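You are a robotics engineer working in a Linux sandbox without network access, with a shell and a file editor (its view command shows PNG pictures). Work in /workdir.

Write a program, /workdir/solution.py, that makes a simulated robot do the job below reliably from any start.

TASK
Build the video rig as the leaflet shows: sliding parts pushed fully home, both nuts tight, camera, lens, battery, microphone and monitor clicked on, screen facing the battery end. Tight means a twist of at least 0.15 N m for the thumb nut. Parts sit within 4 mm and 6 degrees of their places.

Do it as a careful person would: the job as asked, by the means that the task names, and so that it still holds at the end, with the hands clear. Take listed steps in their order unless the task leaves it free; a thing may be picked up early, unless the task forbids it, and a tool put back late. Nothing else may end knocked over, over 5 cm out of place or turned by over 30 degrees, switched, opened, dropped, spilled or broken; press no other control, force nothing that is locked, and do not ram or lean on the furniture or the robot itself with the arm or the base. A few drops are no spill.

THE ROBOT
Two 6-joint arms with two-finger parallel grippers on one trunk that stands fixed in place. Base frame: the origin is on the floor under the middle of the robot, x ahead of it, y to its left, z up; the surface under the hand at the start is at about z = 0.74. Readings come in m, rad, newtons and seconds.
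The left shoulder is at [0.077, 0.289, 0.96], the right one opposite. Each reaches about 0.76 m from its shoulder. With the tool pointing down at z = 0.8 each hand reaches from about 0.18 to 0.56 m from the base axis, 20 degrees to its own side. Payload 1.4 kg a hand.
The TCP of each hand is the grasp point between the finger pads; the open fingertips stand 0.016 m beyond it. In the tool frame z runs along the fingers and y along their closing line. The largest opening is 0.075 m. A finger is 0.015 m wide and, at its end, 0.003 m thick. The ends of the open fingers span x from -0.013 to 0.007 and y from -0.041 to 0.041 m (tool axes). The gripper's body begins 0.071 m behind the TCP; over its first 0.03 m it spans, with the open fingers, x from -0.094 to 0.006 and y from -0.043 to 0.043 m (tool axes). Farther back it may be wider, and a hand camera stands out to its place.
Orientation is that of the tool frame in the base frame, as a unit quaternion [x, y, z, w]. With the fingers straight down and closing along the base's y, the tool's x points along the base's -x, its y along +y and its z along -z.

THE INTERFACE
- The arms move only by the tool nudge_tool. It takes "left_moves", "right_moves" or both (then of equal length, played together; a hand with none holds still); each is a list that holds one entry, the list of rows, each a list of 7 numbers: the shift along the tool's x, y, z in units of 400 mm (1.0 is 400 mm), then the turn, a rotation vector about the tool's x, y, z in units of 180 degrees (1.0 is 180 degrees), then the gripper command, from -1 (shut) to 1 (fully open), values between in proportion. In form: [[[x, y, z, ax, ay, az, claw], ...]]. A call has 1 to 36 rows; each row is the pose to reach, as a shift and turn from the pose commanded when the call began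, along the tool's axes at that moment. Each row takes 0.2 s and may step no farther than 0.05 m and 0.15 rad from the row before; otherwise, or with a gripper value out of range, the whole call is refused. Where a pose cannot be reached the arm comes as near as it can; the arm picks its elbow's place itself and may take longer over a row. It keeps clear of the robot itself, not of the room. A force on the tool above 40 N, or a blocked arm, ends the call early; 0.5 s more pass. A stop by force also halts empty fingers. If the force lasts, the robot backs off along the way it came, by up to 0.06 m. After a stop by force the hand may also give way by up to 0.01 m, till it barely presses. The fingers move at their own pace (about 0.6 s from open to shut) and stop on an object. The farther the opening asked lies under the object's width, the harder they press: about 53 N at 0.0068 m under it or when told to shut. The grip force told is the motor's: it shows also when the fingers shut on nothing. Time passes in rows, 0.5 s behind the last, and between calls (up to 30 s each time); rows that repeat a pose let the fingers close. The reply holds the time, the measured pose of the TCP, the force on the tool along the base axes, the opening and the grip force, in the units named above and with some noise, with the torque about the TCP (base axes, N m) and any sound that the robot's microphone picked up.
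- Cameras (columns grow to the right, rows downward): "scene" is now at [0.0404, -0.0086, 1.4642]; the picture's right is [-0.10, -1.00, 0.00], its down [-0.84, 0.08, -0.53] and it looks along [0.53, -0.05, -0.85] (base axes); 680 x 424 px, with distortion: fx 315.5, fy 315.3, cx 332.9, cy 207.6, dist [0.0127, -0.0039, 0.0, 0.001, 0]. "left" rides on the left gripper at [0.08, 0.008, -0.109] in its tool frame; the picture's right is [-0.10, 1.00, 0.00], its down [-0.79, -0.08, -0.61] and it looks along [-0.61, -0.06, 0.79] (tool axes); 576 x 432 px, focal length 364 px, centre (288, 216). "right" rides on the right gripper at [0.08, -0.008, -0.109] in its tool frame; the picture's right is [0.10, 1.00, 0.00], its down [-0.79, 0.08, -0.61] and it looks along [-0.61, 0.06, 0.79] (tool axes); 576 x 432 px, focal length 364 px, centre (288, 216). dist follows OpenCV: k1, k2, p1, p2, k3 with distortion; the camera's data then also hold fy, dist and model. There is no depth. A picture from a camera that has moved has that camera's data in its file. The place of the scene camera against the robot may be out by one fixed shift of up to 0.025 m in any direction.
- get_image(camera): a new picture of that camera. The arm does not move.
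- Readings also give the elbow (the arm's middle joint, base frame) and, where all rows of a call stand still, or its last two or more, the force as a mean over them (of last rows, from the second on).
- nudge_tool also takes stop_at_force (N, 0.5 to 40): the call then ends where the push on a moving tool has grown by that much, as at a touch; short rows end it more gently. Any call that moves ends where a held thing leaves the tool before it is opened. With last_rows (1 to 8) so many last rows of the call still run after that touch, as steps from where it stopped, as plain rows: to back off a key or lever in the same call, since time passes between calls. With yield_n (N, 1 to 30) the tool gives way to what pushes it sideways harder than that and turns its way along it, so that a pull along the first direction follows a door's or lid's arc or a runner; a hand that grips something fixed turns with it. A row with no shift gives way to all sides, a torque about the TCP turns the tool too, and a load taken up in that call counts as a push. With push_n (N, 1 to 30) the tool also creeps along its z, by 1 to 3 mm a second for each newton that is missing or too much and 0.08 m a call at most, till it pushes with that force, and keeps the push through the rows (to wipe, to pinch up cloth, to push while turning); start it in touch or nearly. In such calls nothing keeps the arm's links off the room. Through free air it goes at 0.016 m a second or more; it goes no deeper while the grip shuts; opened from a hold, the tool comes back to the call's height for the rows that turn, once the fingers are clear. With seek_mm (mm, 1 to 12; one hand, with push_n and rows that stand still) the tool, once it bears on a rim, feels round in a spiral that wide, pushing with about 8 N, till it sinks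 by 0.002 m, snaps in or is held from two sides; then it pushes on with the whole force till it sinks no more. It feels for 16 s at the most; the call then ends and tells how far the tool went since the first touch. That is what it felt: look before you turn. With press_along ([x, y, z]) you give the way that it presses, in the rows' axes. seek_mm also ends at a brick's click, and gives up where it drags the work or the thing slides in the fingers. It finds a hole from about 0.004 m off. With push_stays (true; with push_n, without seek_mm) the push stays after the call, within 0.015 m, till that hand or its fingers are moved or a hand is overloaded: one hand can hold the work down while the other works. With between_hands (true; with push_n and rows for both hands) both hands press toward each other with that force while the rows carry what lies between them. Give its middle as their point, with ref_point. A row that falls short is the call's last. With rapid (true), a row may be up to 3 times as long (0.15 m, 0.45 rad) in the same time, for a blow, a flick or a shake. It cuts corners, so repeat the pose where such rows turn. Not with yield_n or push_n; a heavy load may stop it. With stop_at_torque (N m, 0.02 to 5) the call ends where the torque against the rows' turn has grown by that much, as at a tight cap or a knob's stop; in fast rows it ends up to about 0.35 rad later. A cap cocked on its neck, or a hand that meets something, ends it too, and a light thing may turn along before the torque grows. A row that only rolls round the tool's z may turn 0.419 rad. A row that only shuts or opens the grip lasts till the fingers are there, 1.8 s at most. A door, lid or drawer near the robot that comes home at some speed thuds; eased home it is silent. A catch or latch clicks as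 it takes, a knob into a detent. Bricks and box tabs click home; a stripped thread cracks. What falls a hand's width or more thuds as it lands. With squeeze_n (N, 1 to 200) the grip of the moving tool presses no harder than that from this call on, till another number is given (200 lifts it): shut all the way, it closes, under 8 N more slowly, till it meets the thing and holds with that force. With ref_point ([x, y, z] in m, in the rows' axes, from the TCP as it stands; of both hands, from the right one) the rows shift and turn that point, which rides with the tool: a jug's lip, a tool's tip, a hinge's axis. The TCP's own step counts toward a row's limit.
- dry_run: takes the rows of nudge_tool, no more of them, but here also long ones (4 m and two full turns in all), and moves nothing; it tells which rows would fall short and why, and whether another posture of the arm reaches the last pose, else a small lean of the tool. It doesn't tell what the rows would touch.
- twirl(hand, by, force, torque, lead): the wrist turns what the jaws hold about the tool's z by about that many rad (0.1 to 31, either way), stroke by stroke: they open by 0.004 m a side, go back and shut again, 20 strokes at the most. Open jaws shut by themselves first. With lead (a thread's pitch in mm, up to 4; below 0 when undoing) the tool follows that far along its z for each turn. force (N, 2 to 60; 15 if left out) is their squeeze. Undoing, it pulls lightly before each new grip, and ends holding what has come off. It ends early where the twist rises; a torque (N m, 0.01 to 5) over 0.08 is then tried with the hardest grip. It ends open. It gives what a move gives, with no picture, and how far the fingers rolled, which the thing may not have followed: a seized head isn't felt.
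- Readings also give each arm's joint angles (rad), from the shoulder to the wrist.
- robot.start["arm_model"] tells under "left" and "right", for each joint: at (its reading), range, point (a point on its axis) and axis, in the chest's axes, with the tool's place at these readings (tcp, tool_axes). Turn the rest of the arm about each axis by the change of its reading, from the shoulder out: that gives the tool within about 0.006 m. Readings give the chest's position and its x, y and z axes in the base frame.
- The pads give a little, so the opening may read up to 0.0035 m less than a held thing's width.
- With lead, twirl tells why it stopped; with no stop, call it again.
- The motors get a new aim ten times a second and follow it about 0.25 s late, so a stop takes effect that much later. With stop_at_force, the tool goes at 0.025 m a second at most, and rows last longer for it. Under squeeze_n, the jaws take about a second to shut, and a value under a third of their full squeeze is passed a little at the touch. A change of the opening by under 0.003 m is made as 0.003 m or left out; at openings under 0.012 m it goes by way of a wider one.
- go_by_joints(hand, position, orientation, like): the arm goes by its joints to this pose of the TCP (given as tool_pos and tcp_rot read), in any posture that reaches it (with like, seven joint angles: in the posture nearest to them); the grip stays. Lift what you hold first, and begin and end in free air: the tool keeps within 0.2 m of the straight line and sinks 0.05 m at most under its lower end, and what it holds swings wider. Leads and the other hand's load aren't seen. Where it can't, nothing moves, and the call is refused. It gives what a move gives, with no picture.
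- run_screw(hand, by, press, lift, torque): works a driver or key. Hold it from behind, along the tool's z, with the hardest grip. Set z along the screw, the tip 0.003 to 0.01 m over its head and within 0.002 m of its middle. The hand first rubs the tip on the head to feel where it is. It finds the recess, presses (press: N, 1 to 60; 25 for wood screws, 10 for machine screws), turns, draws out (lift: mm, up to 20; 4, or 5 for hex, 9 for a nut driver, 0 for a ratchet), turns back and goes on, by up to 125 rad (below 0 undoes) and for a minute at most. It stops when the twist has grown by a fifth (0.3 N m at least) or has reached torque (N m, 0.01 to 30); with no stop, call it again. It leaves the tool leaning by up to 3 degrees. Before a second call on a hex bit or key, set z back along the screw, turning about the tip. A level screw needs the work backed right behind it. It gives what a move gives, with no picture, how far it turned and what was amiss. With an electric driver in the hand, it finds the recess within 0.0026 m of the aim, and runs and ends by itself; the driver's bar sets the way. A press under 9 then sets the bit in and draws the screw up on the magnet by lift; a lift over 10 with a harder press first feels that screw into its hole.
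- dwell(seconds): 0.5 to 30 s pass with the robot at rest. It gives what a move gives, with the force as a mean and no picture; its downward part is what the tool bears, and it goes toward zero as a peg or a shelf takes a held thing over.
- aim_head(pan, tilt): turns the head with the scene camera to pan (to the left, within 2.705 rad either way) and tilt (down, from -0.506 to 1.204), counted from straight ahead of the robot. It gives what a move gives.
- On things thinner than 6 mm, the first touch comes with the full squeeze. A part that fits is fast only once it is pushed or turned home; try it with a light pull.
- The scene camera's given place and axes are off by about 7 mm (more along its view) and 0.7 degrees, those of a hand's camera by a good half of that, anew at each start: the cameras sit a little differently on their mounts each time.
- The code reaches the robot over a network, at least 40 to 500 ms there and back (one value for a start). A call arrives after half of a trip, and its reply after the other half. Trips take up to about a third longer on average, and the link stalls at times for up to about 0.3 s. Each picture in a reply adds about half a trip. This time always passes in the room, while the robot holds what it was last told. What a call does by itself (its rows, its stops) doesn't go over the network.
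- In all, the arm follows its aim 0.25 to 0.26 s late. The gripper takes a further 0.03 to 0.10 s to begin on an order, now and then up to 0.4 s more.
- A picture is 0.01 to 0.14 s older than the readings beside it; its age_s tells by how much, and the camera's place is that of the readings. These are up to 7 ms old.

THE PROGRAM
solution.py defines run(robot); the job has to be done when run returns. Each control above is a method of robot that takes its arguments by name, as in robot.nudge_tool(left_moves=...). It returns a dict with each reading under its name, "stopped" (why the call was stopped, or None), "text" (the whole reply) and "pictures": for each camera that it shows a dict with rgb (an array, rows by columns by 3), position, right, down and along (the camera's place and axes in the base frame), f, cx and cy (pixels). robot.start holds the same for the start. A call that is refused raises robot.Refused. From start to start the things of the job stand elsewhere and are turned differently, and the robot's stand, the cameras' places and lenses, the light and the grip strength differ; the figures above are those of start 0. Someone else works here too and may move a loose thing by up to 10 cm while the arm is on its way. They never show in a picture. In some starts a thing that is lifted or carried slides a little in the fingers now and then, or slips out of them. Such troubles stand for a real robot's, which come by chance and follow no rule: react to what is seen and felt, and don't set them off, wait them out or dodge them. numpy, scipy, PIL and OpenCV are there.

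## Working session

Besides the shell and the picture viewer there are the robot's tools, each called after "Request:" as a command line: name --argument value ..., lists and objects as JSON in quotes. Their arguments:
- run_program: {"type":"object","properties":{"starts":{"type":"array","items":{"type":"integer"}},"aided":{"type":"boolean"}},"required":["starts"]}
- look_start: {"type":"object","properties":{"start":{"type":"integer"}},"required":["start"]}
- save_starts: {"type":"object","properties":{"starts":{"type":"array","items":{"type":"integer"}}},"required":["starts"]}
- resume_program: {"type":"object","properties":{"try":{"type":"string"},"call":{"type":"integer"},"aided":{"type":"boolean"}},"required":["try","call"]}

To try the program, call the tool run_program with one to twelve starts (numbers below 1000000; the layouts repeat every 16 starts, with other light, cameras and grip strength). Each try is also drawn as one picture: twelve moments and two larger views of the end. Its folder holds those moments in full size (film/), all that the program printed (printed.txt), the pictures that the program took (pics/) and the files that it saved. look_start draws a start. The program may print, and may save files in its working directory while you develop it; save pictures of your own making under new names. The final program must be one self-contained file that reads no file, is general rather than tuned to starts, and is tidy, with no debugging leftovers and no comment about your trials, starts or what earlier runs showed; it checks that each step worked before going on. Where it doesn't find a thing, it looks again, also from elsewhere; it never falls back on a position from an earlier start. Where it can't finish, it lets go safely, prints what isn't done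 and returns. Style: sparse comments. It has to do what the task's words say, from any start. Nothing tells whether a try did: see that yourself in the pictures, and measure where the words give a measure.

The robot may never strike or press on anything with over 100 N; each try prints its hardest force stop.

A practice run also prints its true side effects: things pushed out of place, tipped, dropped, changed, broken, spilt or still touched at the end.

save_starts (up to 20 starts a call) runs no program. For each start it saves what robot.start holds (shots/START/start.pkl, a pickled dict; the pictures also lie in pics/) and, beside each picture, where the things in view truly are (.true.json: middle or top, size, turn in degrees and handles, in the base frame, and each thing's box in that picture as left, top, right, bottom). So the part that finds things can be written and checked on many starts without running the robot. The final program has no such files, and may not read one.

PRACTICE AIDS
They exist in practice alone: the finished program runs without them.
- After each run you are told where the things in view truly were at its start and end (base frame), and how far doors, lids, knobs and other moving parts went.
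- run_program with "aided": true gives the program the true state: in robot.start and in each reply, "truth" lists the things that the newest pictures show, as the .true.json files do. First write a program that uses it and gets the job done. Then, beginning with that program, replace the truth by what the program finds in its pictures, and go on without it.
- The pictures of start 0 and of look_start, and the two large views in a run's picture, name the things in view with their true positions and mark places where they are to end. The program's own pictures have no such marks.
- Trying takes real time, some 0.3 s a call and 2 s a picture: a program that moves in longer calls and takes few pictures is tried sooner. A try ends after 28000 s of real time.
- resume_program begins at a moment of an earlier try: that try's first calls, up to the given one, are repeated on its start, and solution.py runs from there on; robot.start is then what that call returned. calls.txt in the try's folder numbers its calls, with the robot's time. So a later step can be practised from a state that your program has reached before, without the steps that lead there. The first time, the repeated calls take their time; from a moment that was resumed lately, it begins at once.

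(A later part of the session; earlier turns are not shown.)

```bash
cd /workdir/dev; cat vision.py hand.py space.py
```

```text
import functools
import numpy as np
import cv2
from kin import *
from shapes import *
from models import *

TABLE = 0.74


class Model:
    """Axis-aligned boxes and cylinders, with points sampled along their edges."""

    def __init__(self, solids, spacing=0.0015):
        self.solids = solids
        self.lo, self.hi = (np.array([s['span'][k] for s in solids]) for k in (0, 1))
        self.axis = np.array([s['axis'] for s in solids])
        self.paint = np.array([PAINT.index(s['colour']) for s in solids])
        self.round = np.array([s['round'] for s in solids])
        self.flat = np.array([s['flat'] for s in solids])
        self.centre = (self.lo.min(0) + self.hi.max(0)) / 2
        self.size = self.hi.max(0) - self.lo.min(0)
        self.radius = np.linalg.norm(self.size) / 2
        edges = [e + (k,) for k, s in enumerate(solids) for e in self._edges(s, spacing)]
        self.p, self.t, self.n1, self.n2 = (
            np.vstack([np.broadcast_to(e[i], e[0].shape) for e in edges]) for i in range(4))
        self.solid = np.concatenate([np.full(len(e[0]), e[4]) for e in edges])
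        self.group = np.concatenate([np.full(len(e[0]), g) for g, e in enumerate(edges)])
        self.spacing = spacing
        self.skin = np.vstack([self._skin(s) for s in solids if not s['flat']])

    @staticmethod
    def _skin(s):
        h = np.diff(s['span'], axis=0)[0] / 2
        u = np.stack(np.meshgrid(*[np.linspace(-1, 1, int(k / 0.006) + 3) for k in h]), -1).reshape(-1, 3)
        u = u[np.abs(u).max(1) > 0.999]
        if s['axis'] >= 0:
            ring = np.arange(3) != s['axis']
            u[:, ring] /= np.maximum(np.linalg.norm(u[:, ring], axis=1, keepdims=True), 1)
        return s['span'].mean(0) + u * h

    def distance(self, p):
        k = self.flat == 0
        c, half, axis = p[:, None] - (self.lo + self.hi)[k] / 2, (self.hi - self.lo)[k] / 2, self.axis[k]
        d = np.abs(c) - half
        for i in np.flatnonzero(axis >= 0):
            d[:, i, axis[i] - 1] = np.hypot(c[:, i, axis[i] - 1], c[:, i, axis[i] - 2]) - half[i, axis[i] - 1]
            d[:, i, axis[i] - 2] = -1
        return (np.sqrt(np.sum(np.maximum(d, 0) ** 2, 2)) + np.minimum(d.max(2), 0)).min(1)

    @staticmethod
    def _edges(s, spacing):
        c, h, E = s['span'].mean(0), np.diff(s['span'], axis=0)[0] / 2, np.eye(3)
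        face = np.sign(s['flat']) * E[abs(s['flat']) - 1]
        out = []
        if s['axis'] < 0:
            for a in range(3):
                n = max(int(2 * (h[a] - s['round']) / spacing) - 1, 1)
                along = ((np.arange(n) + 1) / (n + 1) * 2 - 1)[:, None] * (h[a] - s['round']) * E[a]
                for n1 in (E[a - 1], -E[a - 1]):
                    for n2 in (E[a - 2], -E[a - 2]):
                        if not s['flat']:
                            out.append((c + h * (n1 + n2) + along, E[a], n1, n2))
                        elif (n1 + n2) @ face > 0.5:
                            out.append((c + h * (n1 + n2) + along, E[a], face, face))
        else:
            a = s['axis']
            n = max(int(2 * PI * h[a - 1] / spacing / 4), 3)
            for end in [face] if s['flat'] else [E[a], -E[a]]:
                for quarter in range(4):
                    phi = (quarter + (np.arange(n) + 0.5) / n)[:, None] * PI / 2
                    out_n = np.cos(phi) * E[a - 2] + np.sin(phi) * E[a - 1]
                    out.append((c + h * (end + out_n), np.cross(E[a], out_n), end, end if s['flat'] else out_n))
        return out

    def outline(self, eye):
        """Edge points that face the eye: sharp places, rounded places, tangents, solids, groups, softness."""
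        v = eye - self.p
        f1, f2 = np.sum(v * self.n1, 1), np.sum(v * self.n2, 1)
        n = np.where(((f1 > 0) & (f2 > 0))[:, None], self.n1 + self.n2,
                     np.abs(f2)[:, None] * self.n1 + np.abs(f1)[:, None] * self.n2)
        n /= np.linalg.norm(n, axis=1, keepdims=True) + 1e-12
        r = self.round[self.solid]
        keep = (f1 > 0) | (f2 > 0)
        parts = [[a[keep] for a in (self.p, self.p + r[:, None] * (n - self.n1 - self.n2), self.t, self.solid,
                                    self.group, r * ((f1 > 0) & (f2 > 0)))]]
        for k in np.flatnonzero((self.axis >= 0) & (self.flat == 0)):
            a, c, h = self.axis[k], (self.lo[k] + self.hi[k]) / 2, (self.hi[k] - self.lo[k]) / 2
            e = np.eye(3)[a]
            d = (eye - c) * (1 - e)
            cos = h[a - 1] / max(np.linalg.norm(d), 1e-9)
            if cos < 0.95:
                m = max(int(2 * (h[a] - self.round[k]) / self.spacing) - 1, 1)
                along = ((np.arange(m) + 1) / (m + 1) * 2 - 1)[:, None] * (h[a] - self.round[k]) * e
                for sign in (1, -1):
                    p = c + along + h[a - 1] * (cos * unit(d) + sign * np.sqrt(1 - cos ** 2) * np.cross(e, unit(d)))
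                    parts.append([p, p, np.tile(e, (m, 1)), np.full(m, k),
                                  np.full(m, self.group[-1] + 2 * k + 1 + (sign > 0)), np.zeros(m)])
        return [np.concatenate(a) for a in zip(*parts)]

    def cast(self, o, D):
        """First hit of rays from o: distance, solid and surface normal."""
        Dn = np.where(np.abs(D) < 1e-9, 1e-9, D)
        t1, t2 = (self.lo - o)[None] / Dn[:, None], (self.hi - o)[None] / Dn[:, None]
        near, far = np.minimum(t1, t2), np.maximum(t1, t2)
        for k in np.flatnonzero(self.axis >= 0):
            i, j = self.axis[k] - 1, self.axis[k] - 2
            c = o - (self.lo[k] + self.hi[k]) / 2
            a, b = Dn[:, i] ** 2 + Dn[:, j] ** 2, Dn[:, i] * c[i] + Dn[:, j] * c[j]
            disc = b * b - a * (c[i] ** 2 + c[j] ** 2 - (self.hi[k, i] - self.lo[k, i]) ** 2 / 4)
            root = np.sqrt(np.maximum(disc, 0))
            near[:, k, i] = near[:, k, j] = np.where(disc > 0, (-b - root) / a, np.inf)
            far[:, k, i] = far[:, k, j] = (root - b) / a
        enter = np.maximum(np.maximum(near[..., 0], near[..., 1]), near[..., 2])
        leave = np.minimum(np.minimum(far[..., 0], far[..., 1]), far[..., 2])
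        enter[(enter > leave) | (enter < 0)] = np.inf
        k, rows = enter.argmin(1), np.arange(len(D))
        t, face = enter[rows, k], near[rows, k].argmax(1)
        face = np.where(self.flat[k] != 0, np.abs(self.flat[k]) - 1, face)
        normal = -np.eye(3)[face] * np.sign(Dn)
        curved = (self.axis[k] >= 0) & (face != self.axis[k]) & np.isfinite(t)
        kc = k[curved]
        radial = (o + D[curved] * t[curved, None] - (self.lo[kc] + self.hi[kc]) / 2) * (1 - np.eye(3)[self.axis[kc]])
        normal[curved] = radial / np.linalg.norm(radial, axis=1, keepdims=True)
        return t, k, normal


MODELS = {name: Model(solids) for name, solids in SHAPES.items()}


class View:
    """One picture of a hand camera. Poses are those of models in the camera's frame."""

    def __init__(self, picture, blocked=None):
        self.rgb = np.ascontiguousarray(picture['rgb']).astype(np.float32)
        self.f, self.c = picture['f'], np.array([picture['cx'] - 0.5, picture['cy'] - 0.5])
        self.h, self.w = self.rgb.shape[:2]
        self.blocked = np.full((self.h, self.w), np.inf, np.float32) if blocked is None else blocked
        self.up = np.array([picture[k][2] for k in ('right', 'down', 'along')])
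        self.soft = cv2.GaussianBlur(self.rgb, (0, 0), 0.7)
        px = cv2.resize(self.soft, None, fx=0.25, fy=0.25, interpolation=cv2.INTER_AREA).reshape(-1, 3)
        rg, bg = px[:, 0] / (px[:, 1] + 1), px[:, 2] / (px[:, 1] + 1)
        green = px[(rg > 0.55) & (rg < 0.97) & (bg > 0.55) & (bg < 0.97) & (rg + bg < 1.76) & (px[:, 1] > 90)]
        self.gain = np.median(green, 0) / RGB[0] if len(green) > 150 else np.ones(3)

    def project(self, p):
        return p[..., :2] / p[..., 2:] * self.f + self.c

    def directions(self, P, tangent):
        """Pixels of these edge points, their tangents and normals in the picture, and their foreshortening."""
        uv = self.project(P)
        T = self.project(P + 1e-3 * tangent) - uv
        length = np.linalg.norm(T, axis=1) + 1e-9
        T /= length[:, None]
        return uv, T, T[:, ::-1] * [1, -1], length * P[:, 2] / self.f * 1e3

    def rays(self, uv):
        return np.column_stack([(uv - self.c) / self.f, np.ones(len(uv))])

    def sample(self, image, uv):
        uv = uv.astype(np.float32)
        if uv.ndim == 2:
            return self.sample(image, uv[:, None])[:, 0]
        return cv2.remap(image, uv[..., 0], uv[..., 1], cv2.INTER_LINEAR, borderMode=cv2.BORDER_REPLICATE)

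    def inside(self, uv, margin=2):
        return np.all((uv > margin) & (uv < np.array([self.w, self.h]) - 1 - margin), axis=-1)

    def block_depth(self, uv):
        ij = np.clip(np.rint(uv).astype(int), 0, [self.w - 1, self.h - 1])
        return self.blocked[ij[..., 1], ij[..., 0]]

    def cast(self, uv, bodies):
        """Depth, body, solid, normal, paint and expected colour at these pixels."""
        depth, body, solid, normal, paint = cast_rays(self.rays(uv), bodies)
        normal[body < 0] = self.up
        colour = RGB[paint] * self.gain * np.clip(0.55 + 0.45 * normal @ self.up, 0.4, 1)[:, None]
        return depth, body, solid, normal, paint, colour

    def classes(self):
        c = np.log(self.soft / self.gain + 8)
        light, r, b = c[..., 1], c[..., 0] - c[..., 1], c[..., 2] - c[..., 1]
        neutral = (np.abs(r + 0.1) < 0.26) & (np.abs(b + 0.12) < 0.2)
        rules = {'unseen': self.blocked < 1, 'red': r > 0.72, 'orange': (r > 0.23) & (b < -0.25),
                 'yellow': (b < -0.65) & (light > 4.6), 'blue': b > 0.26, 'screen': (b > 0.02) & (r < -0.12),
                 'table': (np.hypot(r + 0.2, b + 0.21) < 0.09) & (light > 4.5),
                 'wood': (r > 0) & (b < -0.2) & (light > 4.2),
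                 'dark': neutral & (light < 5.05), 'light': neutral}
        red, table = (cv2.dilate(rules[k].astype(np.uint8), np.ones((5, 5), np.uint8)) > 0 for k in ('red', 'table'))
        classes = np.select(list(rules.values()), [CLASSES.index(k) for k in rules], CLASSES.index('other'))
        classes[red & table & ~rules['red'] & ~rules['unseen']] = 0
        return classes

    def class_at(self, uv):
        ij = np.clip(np.rint(uv).astype(int), 0, [self.w - 1, self.h - 1])
        return np.where(self.inside(uv, -0.5), self.classes[ij[..., 1], ij[..., 0]], len(CLASSES) - 1)


def cast_rays(D, bodies):
    depth, body, solid = np.full(len(D), np.inf), np.full(len(D), -1), np.full(len(D), -1)
    normal, paint, norm2 = np.zeros((len(D), 3)), np.zeros(len(D), int), np.sum(D * D, 1)
    for b, (model, M) in enumerate(bodies):
        c = apply(M, model.centre)
        near = np.flatnonzero(c @ c - np.maximum(D @ c, 0) ** 2 / norm2 < model.radius ** 2)
        if len(near):
            t, k, n = model.cast(-M[:3, :3].T @ M[:3, 3], D[near] @ M[:3, :3])
            hit = t < depth[near]
            i = near[hit]
            depth[i], body[i], solid[i], paint[i] = t[hit], b, k[hit], model.paint[k[hit]]
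            normal[i] = n[hit] @ M[:3, :3].T
    return depth, body, solid, normal, paint


class Profiles:
    """Points of a model, with the picture's edges found along their normals."""

    def measure(self, view, M, p, t, group, reach, colour, vague, soft):
        self.view, self.reach, self.n, self.p, self.group = view, reach, len(p), p, group
        if self.n < 8:
            return
        P = apply(M, p)
        self.uv, T, self.N, _ = view.directions(P, t @ M[:3, :3].T)
        self.px_per_m = view.f / P[:, 2]
        self.blur = soft * self.px_per_m
        d = np.arange(-reach - 2, reach + 2.01, 0.5)
        line = self.uv[:, None] + d[None, :, None] * self.N[:, None]
        strip = sum(view.sample(view.soft, line + s * T[:, None]) for s in (-1.5, 0, 1.5)) / 3
        grad = strip[:, 4:] - strip[:, :-4]
        level = (strip[:, 4:] + strip[:, :-4]).mean(2) / 2
        change = colour[1] - colour[0]
        size = np.linalg.norm(change, axis=1)
        sure = (size > 0.55 * np.linalg.norm(colour, axis=2).min(0) + 12) & ~vague
        along = np.einsum('ndc,nc->nd', grad, change / (size[:, None] + 1e-9))
        g = np.where(sure[:, None], np.maximum(along, -0.15 * along), np.linalg.norm(grad, axis=2))
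        g[~view.inside(line[:, 2:-2], 1) | (view.block_depth(line[:, 2:-2]) < P[:, 2:] + 0.004)] = 0
        half = np.where(sure[:, None], np.maximum(0.13 * size[:, None], 4), 0) + 2.5 + 0.05 * level
        mid = g[:, 1:-1]
        peak = (mid > g[:, :-2]) & (mid >= g[:, 2:]) & (g[:, :-2] > 0) & (g[:, 2:] > 0)
        bend = np.minimum(g[:, :-2] - 2 * mid + g[:, 2:], -1e-6)
        place = d[3:-3] + 0.25 * np.clip((g[:, :-2] - g[:, 2:]) / bend, -1, 1)
        worth = np.where(peak, mid ** 2 / (mid ** 2 + half[:, 1:-1] ** 2), 0)
        best = np.argsort(-(worth * (1 + 0.001 * mid)), axis=1)[:, :4 + reach // 3]
        self.place, self.worth = np.take_along_axis(place, best, 1), np.take_along_axis(worth, best, 1)

    def offsets(self, M):
        """Shift of each point along its normal at pose M, and its derivative by a twist in the model's frame."""
        P = apply(M, self.p)
        v = self.view
        g = np.column_stack([self.N, -np.sum(self.N * P[:, :2], 1) / P[:, 2]]) * (v.f / P[:, 2:]) @ M[:3, :3]
        return np.sum((v.project(P) - self.uv) * self.N, 1), np.hstack([g, np.cross(self.p, g)])

    def match(self, M, sigma):
        """Residuals, weights and derivatives for the likeliest picture edge at each point."""
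        d, J = self.offsets(M)
        r = self.place - d[:, None]
        w = self.worth * np.exp(-0.5 * r ** 2 / (sigma ** 2 + (0.4 * self.blur[:, None]) ** 2))
        k, rows = w.argmax(1), np.arange(self.n)
        r, w = r[rows, k], w[rows, k]
        count = np.bincount(self.group, w)[self.group]
        bias = 0.15 ** 2 + (0.00012 * self.px_per_m) ** 2 + (0.35 * self.blur) ** 2
        return r, w / (0.3 + count * bias), J, w

    def table(self, sigma):
        grid = np.arange(-self.reach, self.reach + 0.01, 0.5)
        return (self.worth[:, None] * np.exp(-0.5 * (grid[None, :, None] - self.place[:, None]) ** 2 / sigma ** 2)).max(2)


class Edges(Profiles):
    """The edges of a model that show at pose M among the other bodies."""

    def __init__(self, view, model, M, others=(), reach=8, most=700):
        sharp, p, t, solid, group, soft = model.outline(-M[:3, :3].T @ M[:3, 3])
        P = apply(M, p)
        i = np.flatnonzero(P[:, 2] > 0.03)
        i = i[view.inside(view.project(P[i]), 3)]
        i = i[view.block_depth(view.project(P[i])) > P[i, 2] + 0.004]
        i = thin(i, 2 * most)
        S = apply(M, sharp[i])
        at, _, N, length = view.directions(S, t[i] @ M[:3, :3].T)
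        depth, body, hit, normal, paint, colour = (
            a.reshape((2, len(i)) + a.shape[1:])
            for a in view.cast(np.vstack([at - 0.6 * N, at + 0.6 * N]), [(model, M), *others]))
        own = (body == 0) & (hit == solid[i]) & (np.abs(depth - S[:, 2]) < 0.006)
        level = np.abs(np.minimum(depth[0], 9) - np.minimum(depth[1], 9)) < 0.003
        same = (paint[0] == paint[1]) & (np.sum(normal[0] * normal[1], 1) > 0.9) & level
        hidden = (depth < S[:, 2] - np.where(body > 0, 0.001, 0.006)).any(0)
        ok = thin(np.flatnonzero(own.any(0) & ~hidden & ~same & (length > 0.25)), most)
        i, self.solid = i[ok], solid[i[ok]]
        vague = np.isin(paint[:, ok], [PAINT.index('steel'), PAINT.index('open')]).any(0)
        self.measure(view, M, p[i], t[i], group[i], reach, colour[:, ok], vague, soft[i])


def thin(items, most):
    return items if len(items) <= most else items[np.linspace(0, len(items) - 1, most).astype(int)]


def moved(M, twist):
    return M @ pose(rexp(twist[3:]), twist[:3])


def twist_between(A, B):
    D = inv(A) @ B
    return np.r_[D[:3, 3], rlog(D[:3, :3])]


def adjoint(M):
    """Takes twists from M's own frame to the frame it is given in."""
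    R, A = M[:3, :3], np.zeros((6, 6))
    A[:3, :3] = A[3:, 3:] = R
    A[:3, 3:] = np.cross(M[:3, 3], R.T).T
    return A


def spread(shift, turn):
    return np.diag(np.r_[np.ones(3) * shift, np.ones(3) * turn] ** 2)


RNG = np.random.default_rng(0)


def search(view, model, M, cov, others):
    """Annealed random search over poses near M for the best edge match."""
    probe = Edges(view, model, M, others, 2, 100)
    if probe.n < 8:
        return M
    J = probe.offsets(M)[1]
    reach = int(np.clip(2.5 * np.sqrt(np.einsum('ni,ij,nj->n', J, cov, J).mean()) + 3, 5, 36))
    e = Edges(view, model, M, others, reach, 260)
    if e.n < 8:
        return M
    J = e.offsets(M)[1]
    L = np.linalg.cholesky(cov + 1e-14 * np.eye(6))
    A = (J @ L).astype(np.float32)
    val, vec = np.linalg.eigh(A.T @ A / e.n)
    A, L, gain = A @ vec, L @ vec, np.sqrt(np.maximum(val, 1e-6))
    z = RNG.normal(size=(1500, 6)) * np.minimum(1, gain / 3)
    z[0] = 0
    base = np.arange(e.n) * (4 * reach + 1)
    for sigma in (max(reach / 7, 2), 2.5, 1.8, 1.3, 1.0):
        table = e.table(sigma)
        table -= 0.5 * table.mean(1, keepdims=True)
        table[:, [0, -1]] = 0
        table = table.ravel()
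        for _ in range(2):
            idx = np.clip((z.astype(np.float32) @ A.T * 2 + 2 * reach + 0.5).astype(np.int32), 0, 4 * reach)
            score = table[idx + base].mean(1) - 0.004 * np.sum(z * z, 1)
            top = z[np.argsort(-score)[:40]]
            z = np.vstack([top, top[RNG.integers(0, 40, 500) // RNG.integers(1, 4, 500)]
                           + RNG.normal(size=(500, 6)) * np.minimum(0.5, 0.5 * sigma / gain)])
    return moved(M, L @ z[0])


class Fit:
    """The pose of a model in a view, from a guess M with covariance cov (twists in the model's frame)."""

    def __init__(self, view, model, M, cov, others=(), wide=True):
        guess, prior = M, np.linalg.inv(cov + 1e-14 * np.eye(6))
        self.info, self.score, self.n = np.zeros((6, 6)), 0.0, 0
        if wide:
            M = search(view, model, M, cov, others)
        for sigmas in ((2.5, 2, 1.5, 1.2), (1.2, 1, 0.8, 0.8)):
            e = Edges(view, model, M, others, 5)
            if e.n < 8:
                break
            for sigma in sigmas:
                r, w, J, good = e.match(M, sigma)
                self.info = J.T @ (w[:, None] * J)
                M = moved(M, np.linalg.solve(self.info + prior, J.T @ (w * r) - prior @ twist_between(guess, M)))
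            self.score, self.n, self.edges = good.mean(), e.n, e
            self.pull = J.T @ (w * e.match(M, 0.8)[0])
        self.M, self.cov = M, np.linalg.inv(self.info + prior)
import numpy as np
import cv2
from scipy.spatial import ConvexHull
from vision import *

# Outline of the left hand's shut fingers in mm: x, y, z and the way each corner moves as they open.
CORNERS = np.array([
    (7.58, 2.27, 8.28, 1), (7.67, 6.39, -15.29, 1), (7.84, 22.05, -53.17, 1), (-1.53, -0.13, 16.55, 1),
    (-16.22, -0.26, 1.15, 1), (-42.79, 1.46, -28.58, 1), (7.53, -2.14, 8.26, -1), (7.68, -6.22, -15.25, -1),
    (8.29, -22.96, -56.73, -1), (-1.54, 0.07, 16.56, -1), (-16.21, 0.11, 1.15, -1), (-48.52, -2.1, -34.7, -1),
    (8.1, -30, -65.93, 1), (8.26, -2, -65.95, 1), (8.92, -3.98, -64.58, -1), (8.91, -20.98, -64.65, -1)])
LINES = np.array([(1, 0), (2, 1), (6, 7), (7, 8), (14, 15), (3, 4), (4, 5), (10, 9), (11, 10), (12, 13)])
FINGER_TIP = [(7.7, 0, 12), (7.7, 2, 12), (-1.5, 0, 16.5), (-1.5, 2, 16.5),
              (7.7, 0, -15.3), (7.7, 6.4, -15.3), (-31, 0.5, -15.3), (-31, 6, -15.3)]
FINGER_ROOT = FINGER_TIP[4:] + [(8.3, 23, -55), (8.5, 23.5, -66), (8.5, 2, -66), (-60, 23, -55), (-80, 2, -66),
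                                (-80, 23, -66)]


def corners(x, y, z):
    return [(a, b, c) for a in x for b in y for c in z]


def hand_blocks(side, width):
    """Convex pieces of the hand that its own camera sees, in the tool frame."""
    half = width * 500
    pieces = [(np.array(p) + (0, half, 0)) * (1, s, 1) for p in (FINGER_TIP, FINGER_ROOT) for s in (1, -1)]
    pieces += [corners((-20, 8.5), (half - 35, half + 24), (-80, -65.5)), corners((-90, 0), pm(48), (-100, -76))]
    return [np.array(p) * (1, SIDE[side], 1) / 1000 for p in pieces]


def hand_depth(picture, side, width, mount):
    """Depth of the hand's own parts at each pixel."""
    h, w = picture['rgb'].shape[:2]
    f, c = picture['f'], np.array([picture['cx'] - 0.5, picture['cy'] - 0.5])
    depth = np.full((h, w), np.inf, np.float32)
    for piece in hand_blocks(side, width):
        P = apply(inv(mount), piece)
        mask = np.zeros((h, w), np.uint8)
        cv2.fillConvexPoly(mask, cv2.convexHull(np.rint(P[:, :2] / P[:, 2:] * f + c).astype(np.int32)), 1)
        v, u = np.nonzero(mask)
        planes = np.unique(ConvexHull(P).equations.round(7), axis=0)
        planes = planes[planes[:, 3] > 0]
        slope = np.column_stack([(u - c[0]) / f, (v - c[1]) / f, np.ones(len(u))]) @ planes[:, :3].T
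        t = np.minimum((planes[:, 3] / np.maximum(-slope, 1e-3)).max(1), P[:, 2].max())
        depth[v, u] = np.minimum(depth[v, u], t)
    return cv2.erode(np.minimum(depth, 9), np.ones((7, 7), np.uint8))


def finger_edges(view, side, width, M, reach):
    Q = (CORNERS[:, :3] / 1000 + np.outer(CORNERS[:, 3] * width / 2, Y)) * (1, SIDE[side], 1)
    group = np.repeat(np.arange(10 if width > 0.03 else 5), 22)
    a, b = Q[LINES[group, 0]], Q[LINES[group, 1]]
    p = a + (b - a) * np.resize(np.linspace(0.08, 0.92, 22), len(group))[:, None]
    t = (b - a) / np.linalg.norm(b - a, axis=1, keepdims=True) * SIDE[side]
    colour = np.array([np.tile(c, (len(p), 1)) for c in (RGB[0] * view.gain, (60., 60, 60))])
    e = Profiles()
    e.measure(view, M, p, t, group, reach, colour, group % 5 == 4, np.zeros(len(p)))
    return e


def find_mount(side, shots, nominal):
    """The camera's true pose in the tool frame, from pictures of the fingers at known openings."""
    M = guess = inv(nominal)
    for step in (0.0007, 0.00025):
        grid = np.stack(np.meshgrid(*[np.arange(-20, 21) * step] * 3), -1).reshape(-1, 3).astype(np.float32)
        score = 0
        for view, width in shots:
            e = finger_edges(view, side, width, M, 44)
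            idx = np.clip((grid @ e.offsets(M)[1][:, :3].T.astype(np.float32) * 2 + 88.5).astype(np.int16), 0, 176)
            score = score + e.table(2.5)[np.arange(e.n), idx].sum(1)
        M = moved(M, np.r_[grid[score.argmax()], 0, 0, 0])
    prior = adjoint(M).T @ np.linalg.inv(spread(0.005, 0.003)) @ adjoint(M)
    for sigma in (3, 2, 1.5, 1, 1, 1):
        H, b = prior.copy(), -prior @ twist_between(guess, M)
        for view, width in shots:
            r, w, J, _ = finger_edges(view, side, width, M, 8).match(M, sigma)
            H, b = H + J.T @ (w[:, None] * J), b + J.T @ (w * r)
        M = moved(M, np.linalg.solve(H, b))
    return inv(M)
import functools
from hand import *

# Sections of a finger in mm: z, back edge, front edge, thickness.
FINGER = np.array([(16, -3, 0, 3), (8, -10.5, 7.7, 3.3), (0, -18, 7.7, 4), (-15, -31, 7.7, 6.5), (-34, -50, 8, 14),
                   (-48, -94, 8, 20), (-66, -94, 8.5, 24)])


@functools.cache
def hand_shape(side, opening):
    """Balls (x, y, z, radius) over the hand's surface, for an opening in mm."""
    balls = []
    for z in (16, 12, 8, 3, -3, -9, -15, -24, -34, -41, -48, -57, -66):
        back, front, thick = (np.interp(-z, -FINGER[:, 0], FINGER[:, k]) for k in (1, 2, 3))
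        for x in np.linspace(back, front, int((front - back) / (5 if z > -20 else 14)) + 2):
            balls += [(x, s * (opening / 2 + t), z, 0) for s in (1, -1) for t in (0, thick)]
    balls += [(x, y, -80, 13) for x in np.linspace(-81, -5, 5) for y in np.linspace(-36, 36, 5)]
    balls += [(-44, 0, z, 33) for z in (-110, -135, -160, -185)] + [(x, 0, -122, 14) for x in (0, 20, 40, 60)]
    balls += [(x, 6 * SIDE[side] + y, z, 14) for x, z in ((78, -131), (96, -115), (92, -135), (82, -114))
              for y in (-12, 12)]
    return np.array(balls) / 1000


def link_balls(side, q):
    p = chain(side, q)[1]
    t = np.linspace(0, 1, 7)[:, None]
    return np.column_stack([np.vstack([p[2] + t * (p[3] - p[2]), p[3] + t[3::3] * (p[4] - p[3])]), np.full(9, 0.042)])


def placed(M, balls):
    return np.column_stack([apply(M, balls[:, :3]), balls[:, 3]])


def skin_balls(model, M):
    return np.column_stack([apply(M, model.skin), np.zeros(len(model.skin))])


def room_distance(balls):
    """To the robot's own stand and to the leaflet."""
    x, y, z, r = balls.T
    stand = np.maximum(x - 0.165, np.minimum(z - 0.91, np.maximum(np.abs(y) - 0.1, x - 0.1)))
    stand = np.minimum(stand, np.maximum(np.hypot(x - 0.06, np.abs(y) - 0.3) - 0.05, z - 1.0))
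    leaflet = np.maximum(np.maximum(0.7 + 0.2 * (z - TABLE) - x, np.abs(y - 0.04) - 0.28), z - 1.03)
    return (np.minimum(stand, leaflet) - r).min()


def table_distance(balls):
    return (balls[:, 2] - balls[:, 3]).min() - TABLE


def body_distance(balls, bodies, enough=0.03):
    for model, M in bodies:
        p = (balls[:, :3] - M[:3, 3]) @ M[:3, :3]
        near = (np.abs(p - model.centre) - model.size / 2).max(1) - balls[:, 3] < enough
        if near.any():
            enough = min(enough, (model.distance(p[near]) - balls[near, 3]).min())
    return enough
```

```bash
cd /workdir/dev; cat arm.py motion.py
```

```text
from space import *

STIFFNESS = np.array([80., 80, 80, 40, 10, 10])
FRICTION = np.array([4, 12, 8, 8, 7, 7]) / 1000
SHAKE = np.array([12, 22, -20, 20, 18, 18]) / 1000
FULL = 0.075
# An arm differs from its readings by six joint offsets, three shares of the droop and a shift as a whole.
USUAL_ERRORS = np.array([0, -8, 0, 0, 0, 0, 1, 0, 0, 0, 0, 0]) / 1000
ERROR_SPREAD = np.array([6, 9, 7, 50, 35, 40, 0.6, 0.8, 1, 15, 10, 8]) / 1000


class Trouble(Exception):
    pass


def picture_pose(picture):
    axes = np.array([picture[k] for k in ('right', 'down', 'along')]).T
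    return pose(Rot.from_matrix(axes).as_matrix(), picture['position'])


def droop(q):
    """Rough gravity moments at the shoulder, elbow and wrist."""
    wrist = 1.6 * np.sin(q[..., 1] + q[..., 2] + q[..., 3])
    elbow = wrist + 4.8 * np.sin(q[..., 1] + q[..., 2] - FORE_BEND)
    return np.stack([elbow + 7.6 * np.sin(q[..., 1]), elbow, wrist], -1)


class Arm:
    """One arm. Poses and joint angles are the true ones, as far as the calibration knows them."""

    def __init__(self, robot, side):
        self.robot, self.side = robot, side
        self.errors = USUAL_ERRORS
        self.bias, self.opening, self.load, self.held, self.blocks = np.zeros(6), FULL, None, None, {}
        self.note(robot.start)
        self.aim, self.goal, self.in_step, self.parked = fk(side, self.read), self.tool, False, False
        picture = robot.start['pictures'][side]
        self.mount = inv(self.aim) @ picture_pose(picture)
        J = self.sensitivity(self.read, self.aim[:3, 3])[:3] / [[0.002], [0.005], [0.002]]
        # Whatever the joints' errors, the fingertips read within some millimetres of their true place.
        self.tip_firmness = J.T @ J

    def note(self, reply):
        s, self.reply = self.side, reply
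        q = np.delete(reply[s + '_joint angles'], 2)
        J = jacobian(s, q)[:3]
        self.read = q + J.T @ np.linalg.solve(J @ J.T + 0.02 * np.eye(3), reply[s + '_tool_pos'] - fk(s, q)[:3, 3])
        self.width, self.force = reply[s + '_gripper_width'], np.array(reply[s + '_wrist_force'])

    def error_at(self, q):
        e = np.broadcast_to(self.errors[:6], q.shape).copy()
        e[..., 1:4] += self.errors[6:9] * droop(q)
        return e

    def sensitivity(self, read, point):
        """How a point of the tool shifts and turns with the errors."""
        J = jacobian(self.side, read + self.error_at(read), point - self.errors[9:])
        return np.hstack([J, J[:, 1:4] * droop(read), np.eye(6)[:, :3]])

    def at(self, q):
        return shift(*self.errors[9:]) @ fk(self.side, q)

    @property
    def q(self):
        return self.read + self.error_at(self.read)

    @property
    def tool(self):
        return self.at(self.q)

    M = tool

    def solve(self, M):
        """True joint angles for tool poses, and how much slack they leave."""
        q = ik_all(self.side, shift(*-self.errors[9:]) @ np.asarray(M))
        return q, np.minimum(slack(q - self.error_at(q)), slack(q) + 0.05)

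    def send(self, poses, **options):
        rows = []
        for M in poses:
            twist = twist_between(self.aim, M)
            rows.append([*(twist[:3] / 0.4).tolist(), *(twist[3:] / PI).tolist(), float(2 * self.opening / FULL - 1)])
        self.note(self.robot.nudge_tool(**{self.side + '_moves': [rows]}, **options))
        self.aim = poses[-1]
        if self.reply['stopped'] or 'push_n' in options:
            self.lose_step()
        return self.reply['stopped']

    def lose_step(self):
        self.aim, self.goal, self.last, self.in_step = fk(self.side, self.read), self.tool, self.q, False

    def get_in_step(self):
        """Makes the robot's commanded pose known again. Needs free air."""
        if not self.in_step:
            self.aim = fk(self.side, np.clip(self.read, Q_MIN + 0.01, Q_MAX - 0.01))
            self.note(self.robot.go_by_joints(hand=self.side, position=self.aim[:3, 3].tolist(),
                                              orientation=Rot.from_matrix(self.aim[:3, :3]).as_quat().tolist()))
            self.in_step = True

    def yield_to(self, q, force, point):
        """Joint offsets with which the soft arm exerts this force at this point of the tool."""
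        return jacobian(self.side, q, apply(fk(self.side, q), point))[:3].T @ force / STIFFNESS

    def play(self, qs, **options):
        """Commands these joint angles, a row each, with the load's weight made up for."""
        poses, self.last = [self.aim], qs[-1]
        for q in qs:
            aim = q - self.error_at(q) + self.bias
            if self.load:
                weight, centre = self.load
                aim = aim + self.yield_to(q, weight * Z, centre)
            poses += line(poses[-1], fk(self.side, np.clip(aim, Q_MIN + 0.002, Q_MAX - 0.002)), 0.048, 0.145)
        poses = poses[1:]
        while poses:
            n = next((i for i, M in enumerate(poses) if i == 36 or gap(self.aim, M)[1] > 2.7), len(poses))
            if self.send(poses[:n], **options):
                if 'stop_at_force' in options:
                    return True
                raise Trouble(f'the {self.side} arm stopped: {self.reply["stopped"]}')
            poses = poses[n:]
        return False

    def path_to(self, M, step):
        q, room = self.solve([self.goal] + line(self.goal, M, step, 4 * step + 0.02))
        if room[1:].min() < -0.02:
            raise Trouble(f'the {self.side} arm cannot reach')
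        q[0] = np.where(np.isnan(q[0]), q[1], q[0])
        return q[1:] + FRICTION * np.tanh(np.diff(q, axis=0) / 0.002), q[-1]

    def shaken(self, q):
        """Rows that shake the joints' friction out around q."""
        return [q + SHAKE * (-0.72) ** i for i in range(7)] + [q]

    def slide(self, M, step=0.015, shake=False, **options):
        qs, q = self.path_to(M, step)
        self.goal = M
        return self.play([*qs, *(self.shaken(q) if shake else [])], **options)

    def settle(self, M, within=0.0015, tries=3, point=np.zeros(3)):
        """Goes straight to M and corrects until the point of the tool reads within so much of its place."""
        self.slide(M, shake=True)
        q = self.solve(M)[0]
        for _ in range(tries):
            if np.linalg.norm(apply(self.tool, point) - apply(M, point)) < within:
                break
            self.bias = np.clip(self.bias + 0.6 * (q - self.q), -0.04, 0.04)
            self.play(self.shaken(q))

    def lean(self, M, force, point, rows=4, wiggle=0.0):
        """Aims at M and adds a force at a point of the tool, with the joints' friction shaken if so asked."""
        q, room = self.solve(M)
        if room < -0.05:
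            raise Trouble(f'the {self.side} arm cannot reach')
        start, end = self.last, q + self.yield_to(q, force, point)
        self.goal = M
        self.play([start + (end - start) * min(1, (i + 1) / rows) + wiggle * SHAKE * (-1) ** i * (i <= rows)
                   for i in range(rows + 2 * (wiggle > 0))])

    def grip(self, opening, **options):
        self.opening = float(np.clip(opening, 0, FULL))
        self.send([self.aim], **options)

    def picture(self):
        return self.robot.get_image(camera=self.side)['pictures'][self.side]

    def view(self):
        return HandView(self, self.picture(), self.read, self.width)


class HandView(View):
    """A view whose pose follows the arm's calibration."""

    def __init__(self, arm, picture, read, width):
        key = round(width / 0.002)
        if key not in arm.blocks:
            arm.blocks[key] = hand_depth(picture, arm.side, key * 0.002, arm.mount)
        super().__init__(picture, arm.blocks[key])
        self.arm, self.read, self.errors = arm, read, None
        self.up = self.pose[2, :3]

    @property
    def pose(self):
        if self.errors is not self.arm.errors:
            self.errors = self.arm.errors
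            self.known = self.arm.at(self.read + self.arm.error_at(self.read)) @ self.arm.mount
            self.up = self.known[2, :3]
        return self.known
import itertools
from world import *

SURVEY = np.array([(0.35, -0.14, 2.03, 1.3, 1.21, 0.48), (0.72, 0.67, 0.83, 1.43, 1.98, -1.57),
                   (0.12, -0.06, 1.78, 1.27, 2.0, -1.41), (0.1, 0.58, 0.89, 1.38, 1.6, -1.7),
                   (-0.64, 0.37, 1.39, 1.28, 1.58, -1.69), (-0.89, 0.37, 1.39, 1.28, 1.58, -1.69),
                   (-0.35, 0.58, 0.89, 1.38, 1.54, 1.7), (-0.11, 0.37, 1.39, 1.28, 1.56, 1.69)])
PARK = np.array([-0.9, -0.1, 1.7, 1.4, PI / 2, 0])
RAISE = np.array([0, -1, 0.2, 0.3, 0, 0])


def bezier(points, t):
    points = np.repeat(np.array(points)[:, None], len(t), 1)
    while len(points) > 1:
        points = points[:-1] + t[:, None] * np.diff(points, axis=0)
    return points[0]


def paced(arm, points):
    """Joint angles along a curve, a row apart, easing in and out."""
    qs = bezier(points, np.linspace(0, 1, 25))
    tips = np.array([arm.at(q)[:3, 3] for q in qs])
    rows = np.maximum(np.linalg.norm(np.diff(tips, axis=0), axis=1) / 0.03, np.abs(np.diff(qs, axis=0)).max(1) / 0.1)
    rows = np.r_[0, np.cumsum(rows + 1e-9)]
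    t = np.linspace(0, 1, int(rows[-1]) + 3)[1:]
    t -= 0.6 * np.sin(2 * PI * t) / (2 * PI)
    return bezier(points, np.interp(t * rows[-1], rows, np.linspace(0, 1, 25)))


class Mover(World):
    """Moves the arms through free air, and looks around."""

    def clearance(self, arm, q, bodies, opening=None, load=None, table=True):
        """How far the arm and its load, given as balls in the tool frame, stay from everything."""
        M = arm.at(q)
        balls = hand_shape(arm.side, round(1000 * (arm.width if opening is None else opening)))
        balls = np.vstack([placed(M, balls), placed(shift(*arm.errors[9:]), link_balls(arm.side, q))] +
                          ([] if load is None else [placed(M, load)]))
        return min(table_distance(balls) if table else 1, room_distance(balls), body_distance(balls, bodies))

    def route(self, arm, start, end):
        bodies = self.bodies(arm.held)
        load = skin_balls(arm.held.model, arm.held.offset)[::2] if arm.held else None
        ends = [(arm.at(q)[:3, 3], self.clearance(arm, q, bodies, load=load)) for q in (start, end)]
        lifts = sorted(itertools.product((0, 0.12, 0.25, 0.45, 0.7), repeat=2), key=lambda h: sum(h) + max(h))
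        best, most = None, -0.012
        for k in range(150):
            vias = np.array([start, end]) + np.outer(lifts[k % 25], RAISE)
            vias += RNG.normal(size=(2, 6)) * 0.06 * (k // 25)
            vias = np.clip(vias, Q_MIN + 0.1, np.maximum(Q_MAX - 0.1, [start, end]))
            qs, worst = paced(arm, [start, vias[0], vias[0], vias[1], vias[1], end]), 0
            for q in RNG.permutation(qs):
                tip = arm.at(q)[:3, 3]
                wanted = min(0.025, *(room - 0.003 + 0.15 * np.linalg.norm(tip - p) for p, room in ends))
                worst = min(worst, self.clearance(arm, q, bodies, load=load) - wanted)
                if worst <= most:
                    break
            if worst == 0:
                return qs
            if worst > most:
                best, most = qs, worst
        if best is None:
            raise Trouble(f'no free way for the {arm.side} arm')
        return best

    def move(self, arm, q, shake=False):
        arm.get_in_step()
        arm.bias = np.zeros(6)
        arm.play([*self.route(arm, arm.q, q), *(arm.shaken(q) if shake else [])])
        arm.goal, arm.parked = arm.at(q), False

    def park(self, arm):
        if not arm.parked:
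            self.move(arm, PARK + arm.error_at(PARK))
            arm.parked = True

    def travel(self, arm, M, shake=False):
        q, room = arm.solve(M)
        if room < -0.02:
            raise Trouble(f'the {arm.side} arm cannot reach')
        self.park(self.arms[1 - self.arms.index(arm)])
        self.move(arm, q, shake)

    def sweep(self, arm, poses):
        """Pictures from high above the table, with the readings that belong to them."""
        self.park(self.arms[1 - self.arms.index(arm)])
        shots = []
        for q in poses:
            self.move(arm, q + arm.error_at(q))
            shots.append((arm.picture(), arm.read, arm.width))
            arm.opening = 0
        return shots

    def survey(self):
        views = []
        for arm in self.arms:
            shots = self.sweep(arm, SURVEY)
            first = [(self.robot.start['pictures'][arm.side], None, self.robot.start[arm.side + '_gripper_width'])]
            arm.mount = find_mount(arm.side, [(View(p), width) for p, _, width in first + shots[:2]], arm.mount)
            views += [HandView(arm, *shot) for shot in shots]
        rough = self.calibrate(views)
        self.things = [Thing(name) for name in KINDS]
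        found = self.take_stock(views)
        self.spots = [spot for spot in self.spots if spot not in rough]
        adjust(self.arms, self.spots)
        for _ in range(2):
            if not found:
                for arm in self.arms:
                    more = SURVEY + RNG.uniform(-1, 1, SURVEY.shape) * [0.2, 0.05, 0.05, 0.1, 0.2, 0.25]
                    views += [HandView(arm, *shot) for shot in self.sweep(arm, more)]
                found = self.take_stock(views)
        self.map_table(views)
        candidates.cache_clear()
        if not found:
            raise Trouble('not found: ' + ', '.join(t.name for t in self.things if not t.carrier))
```

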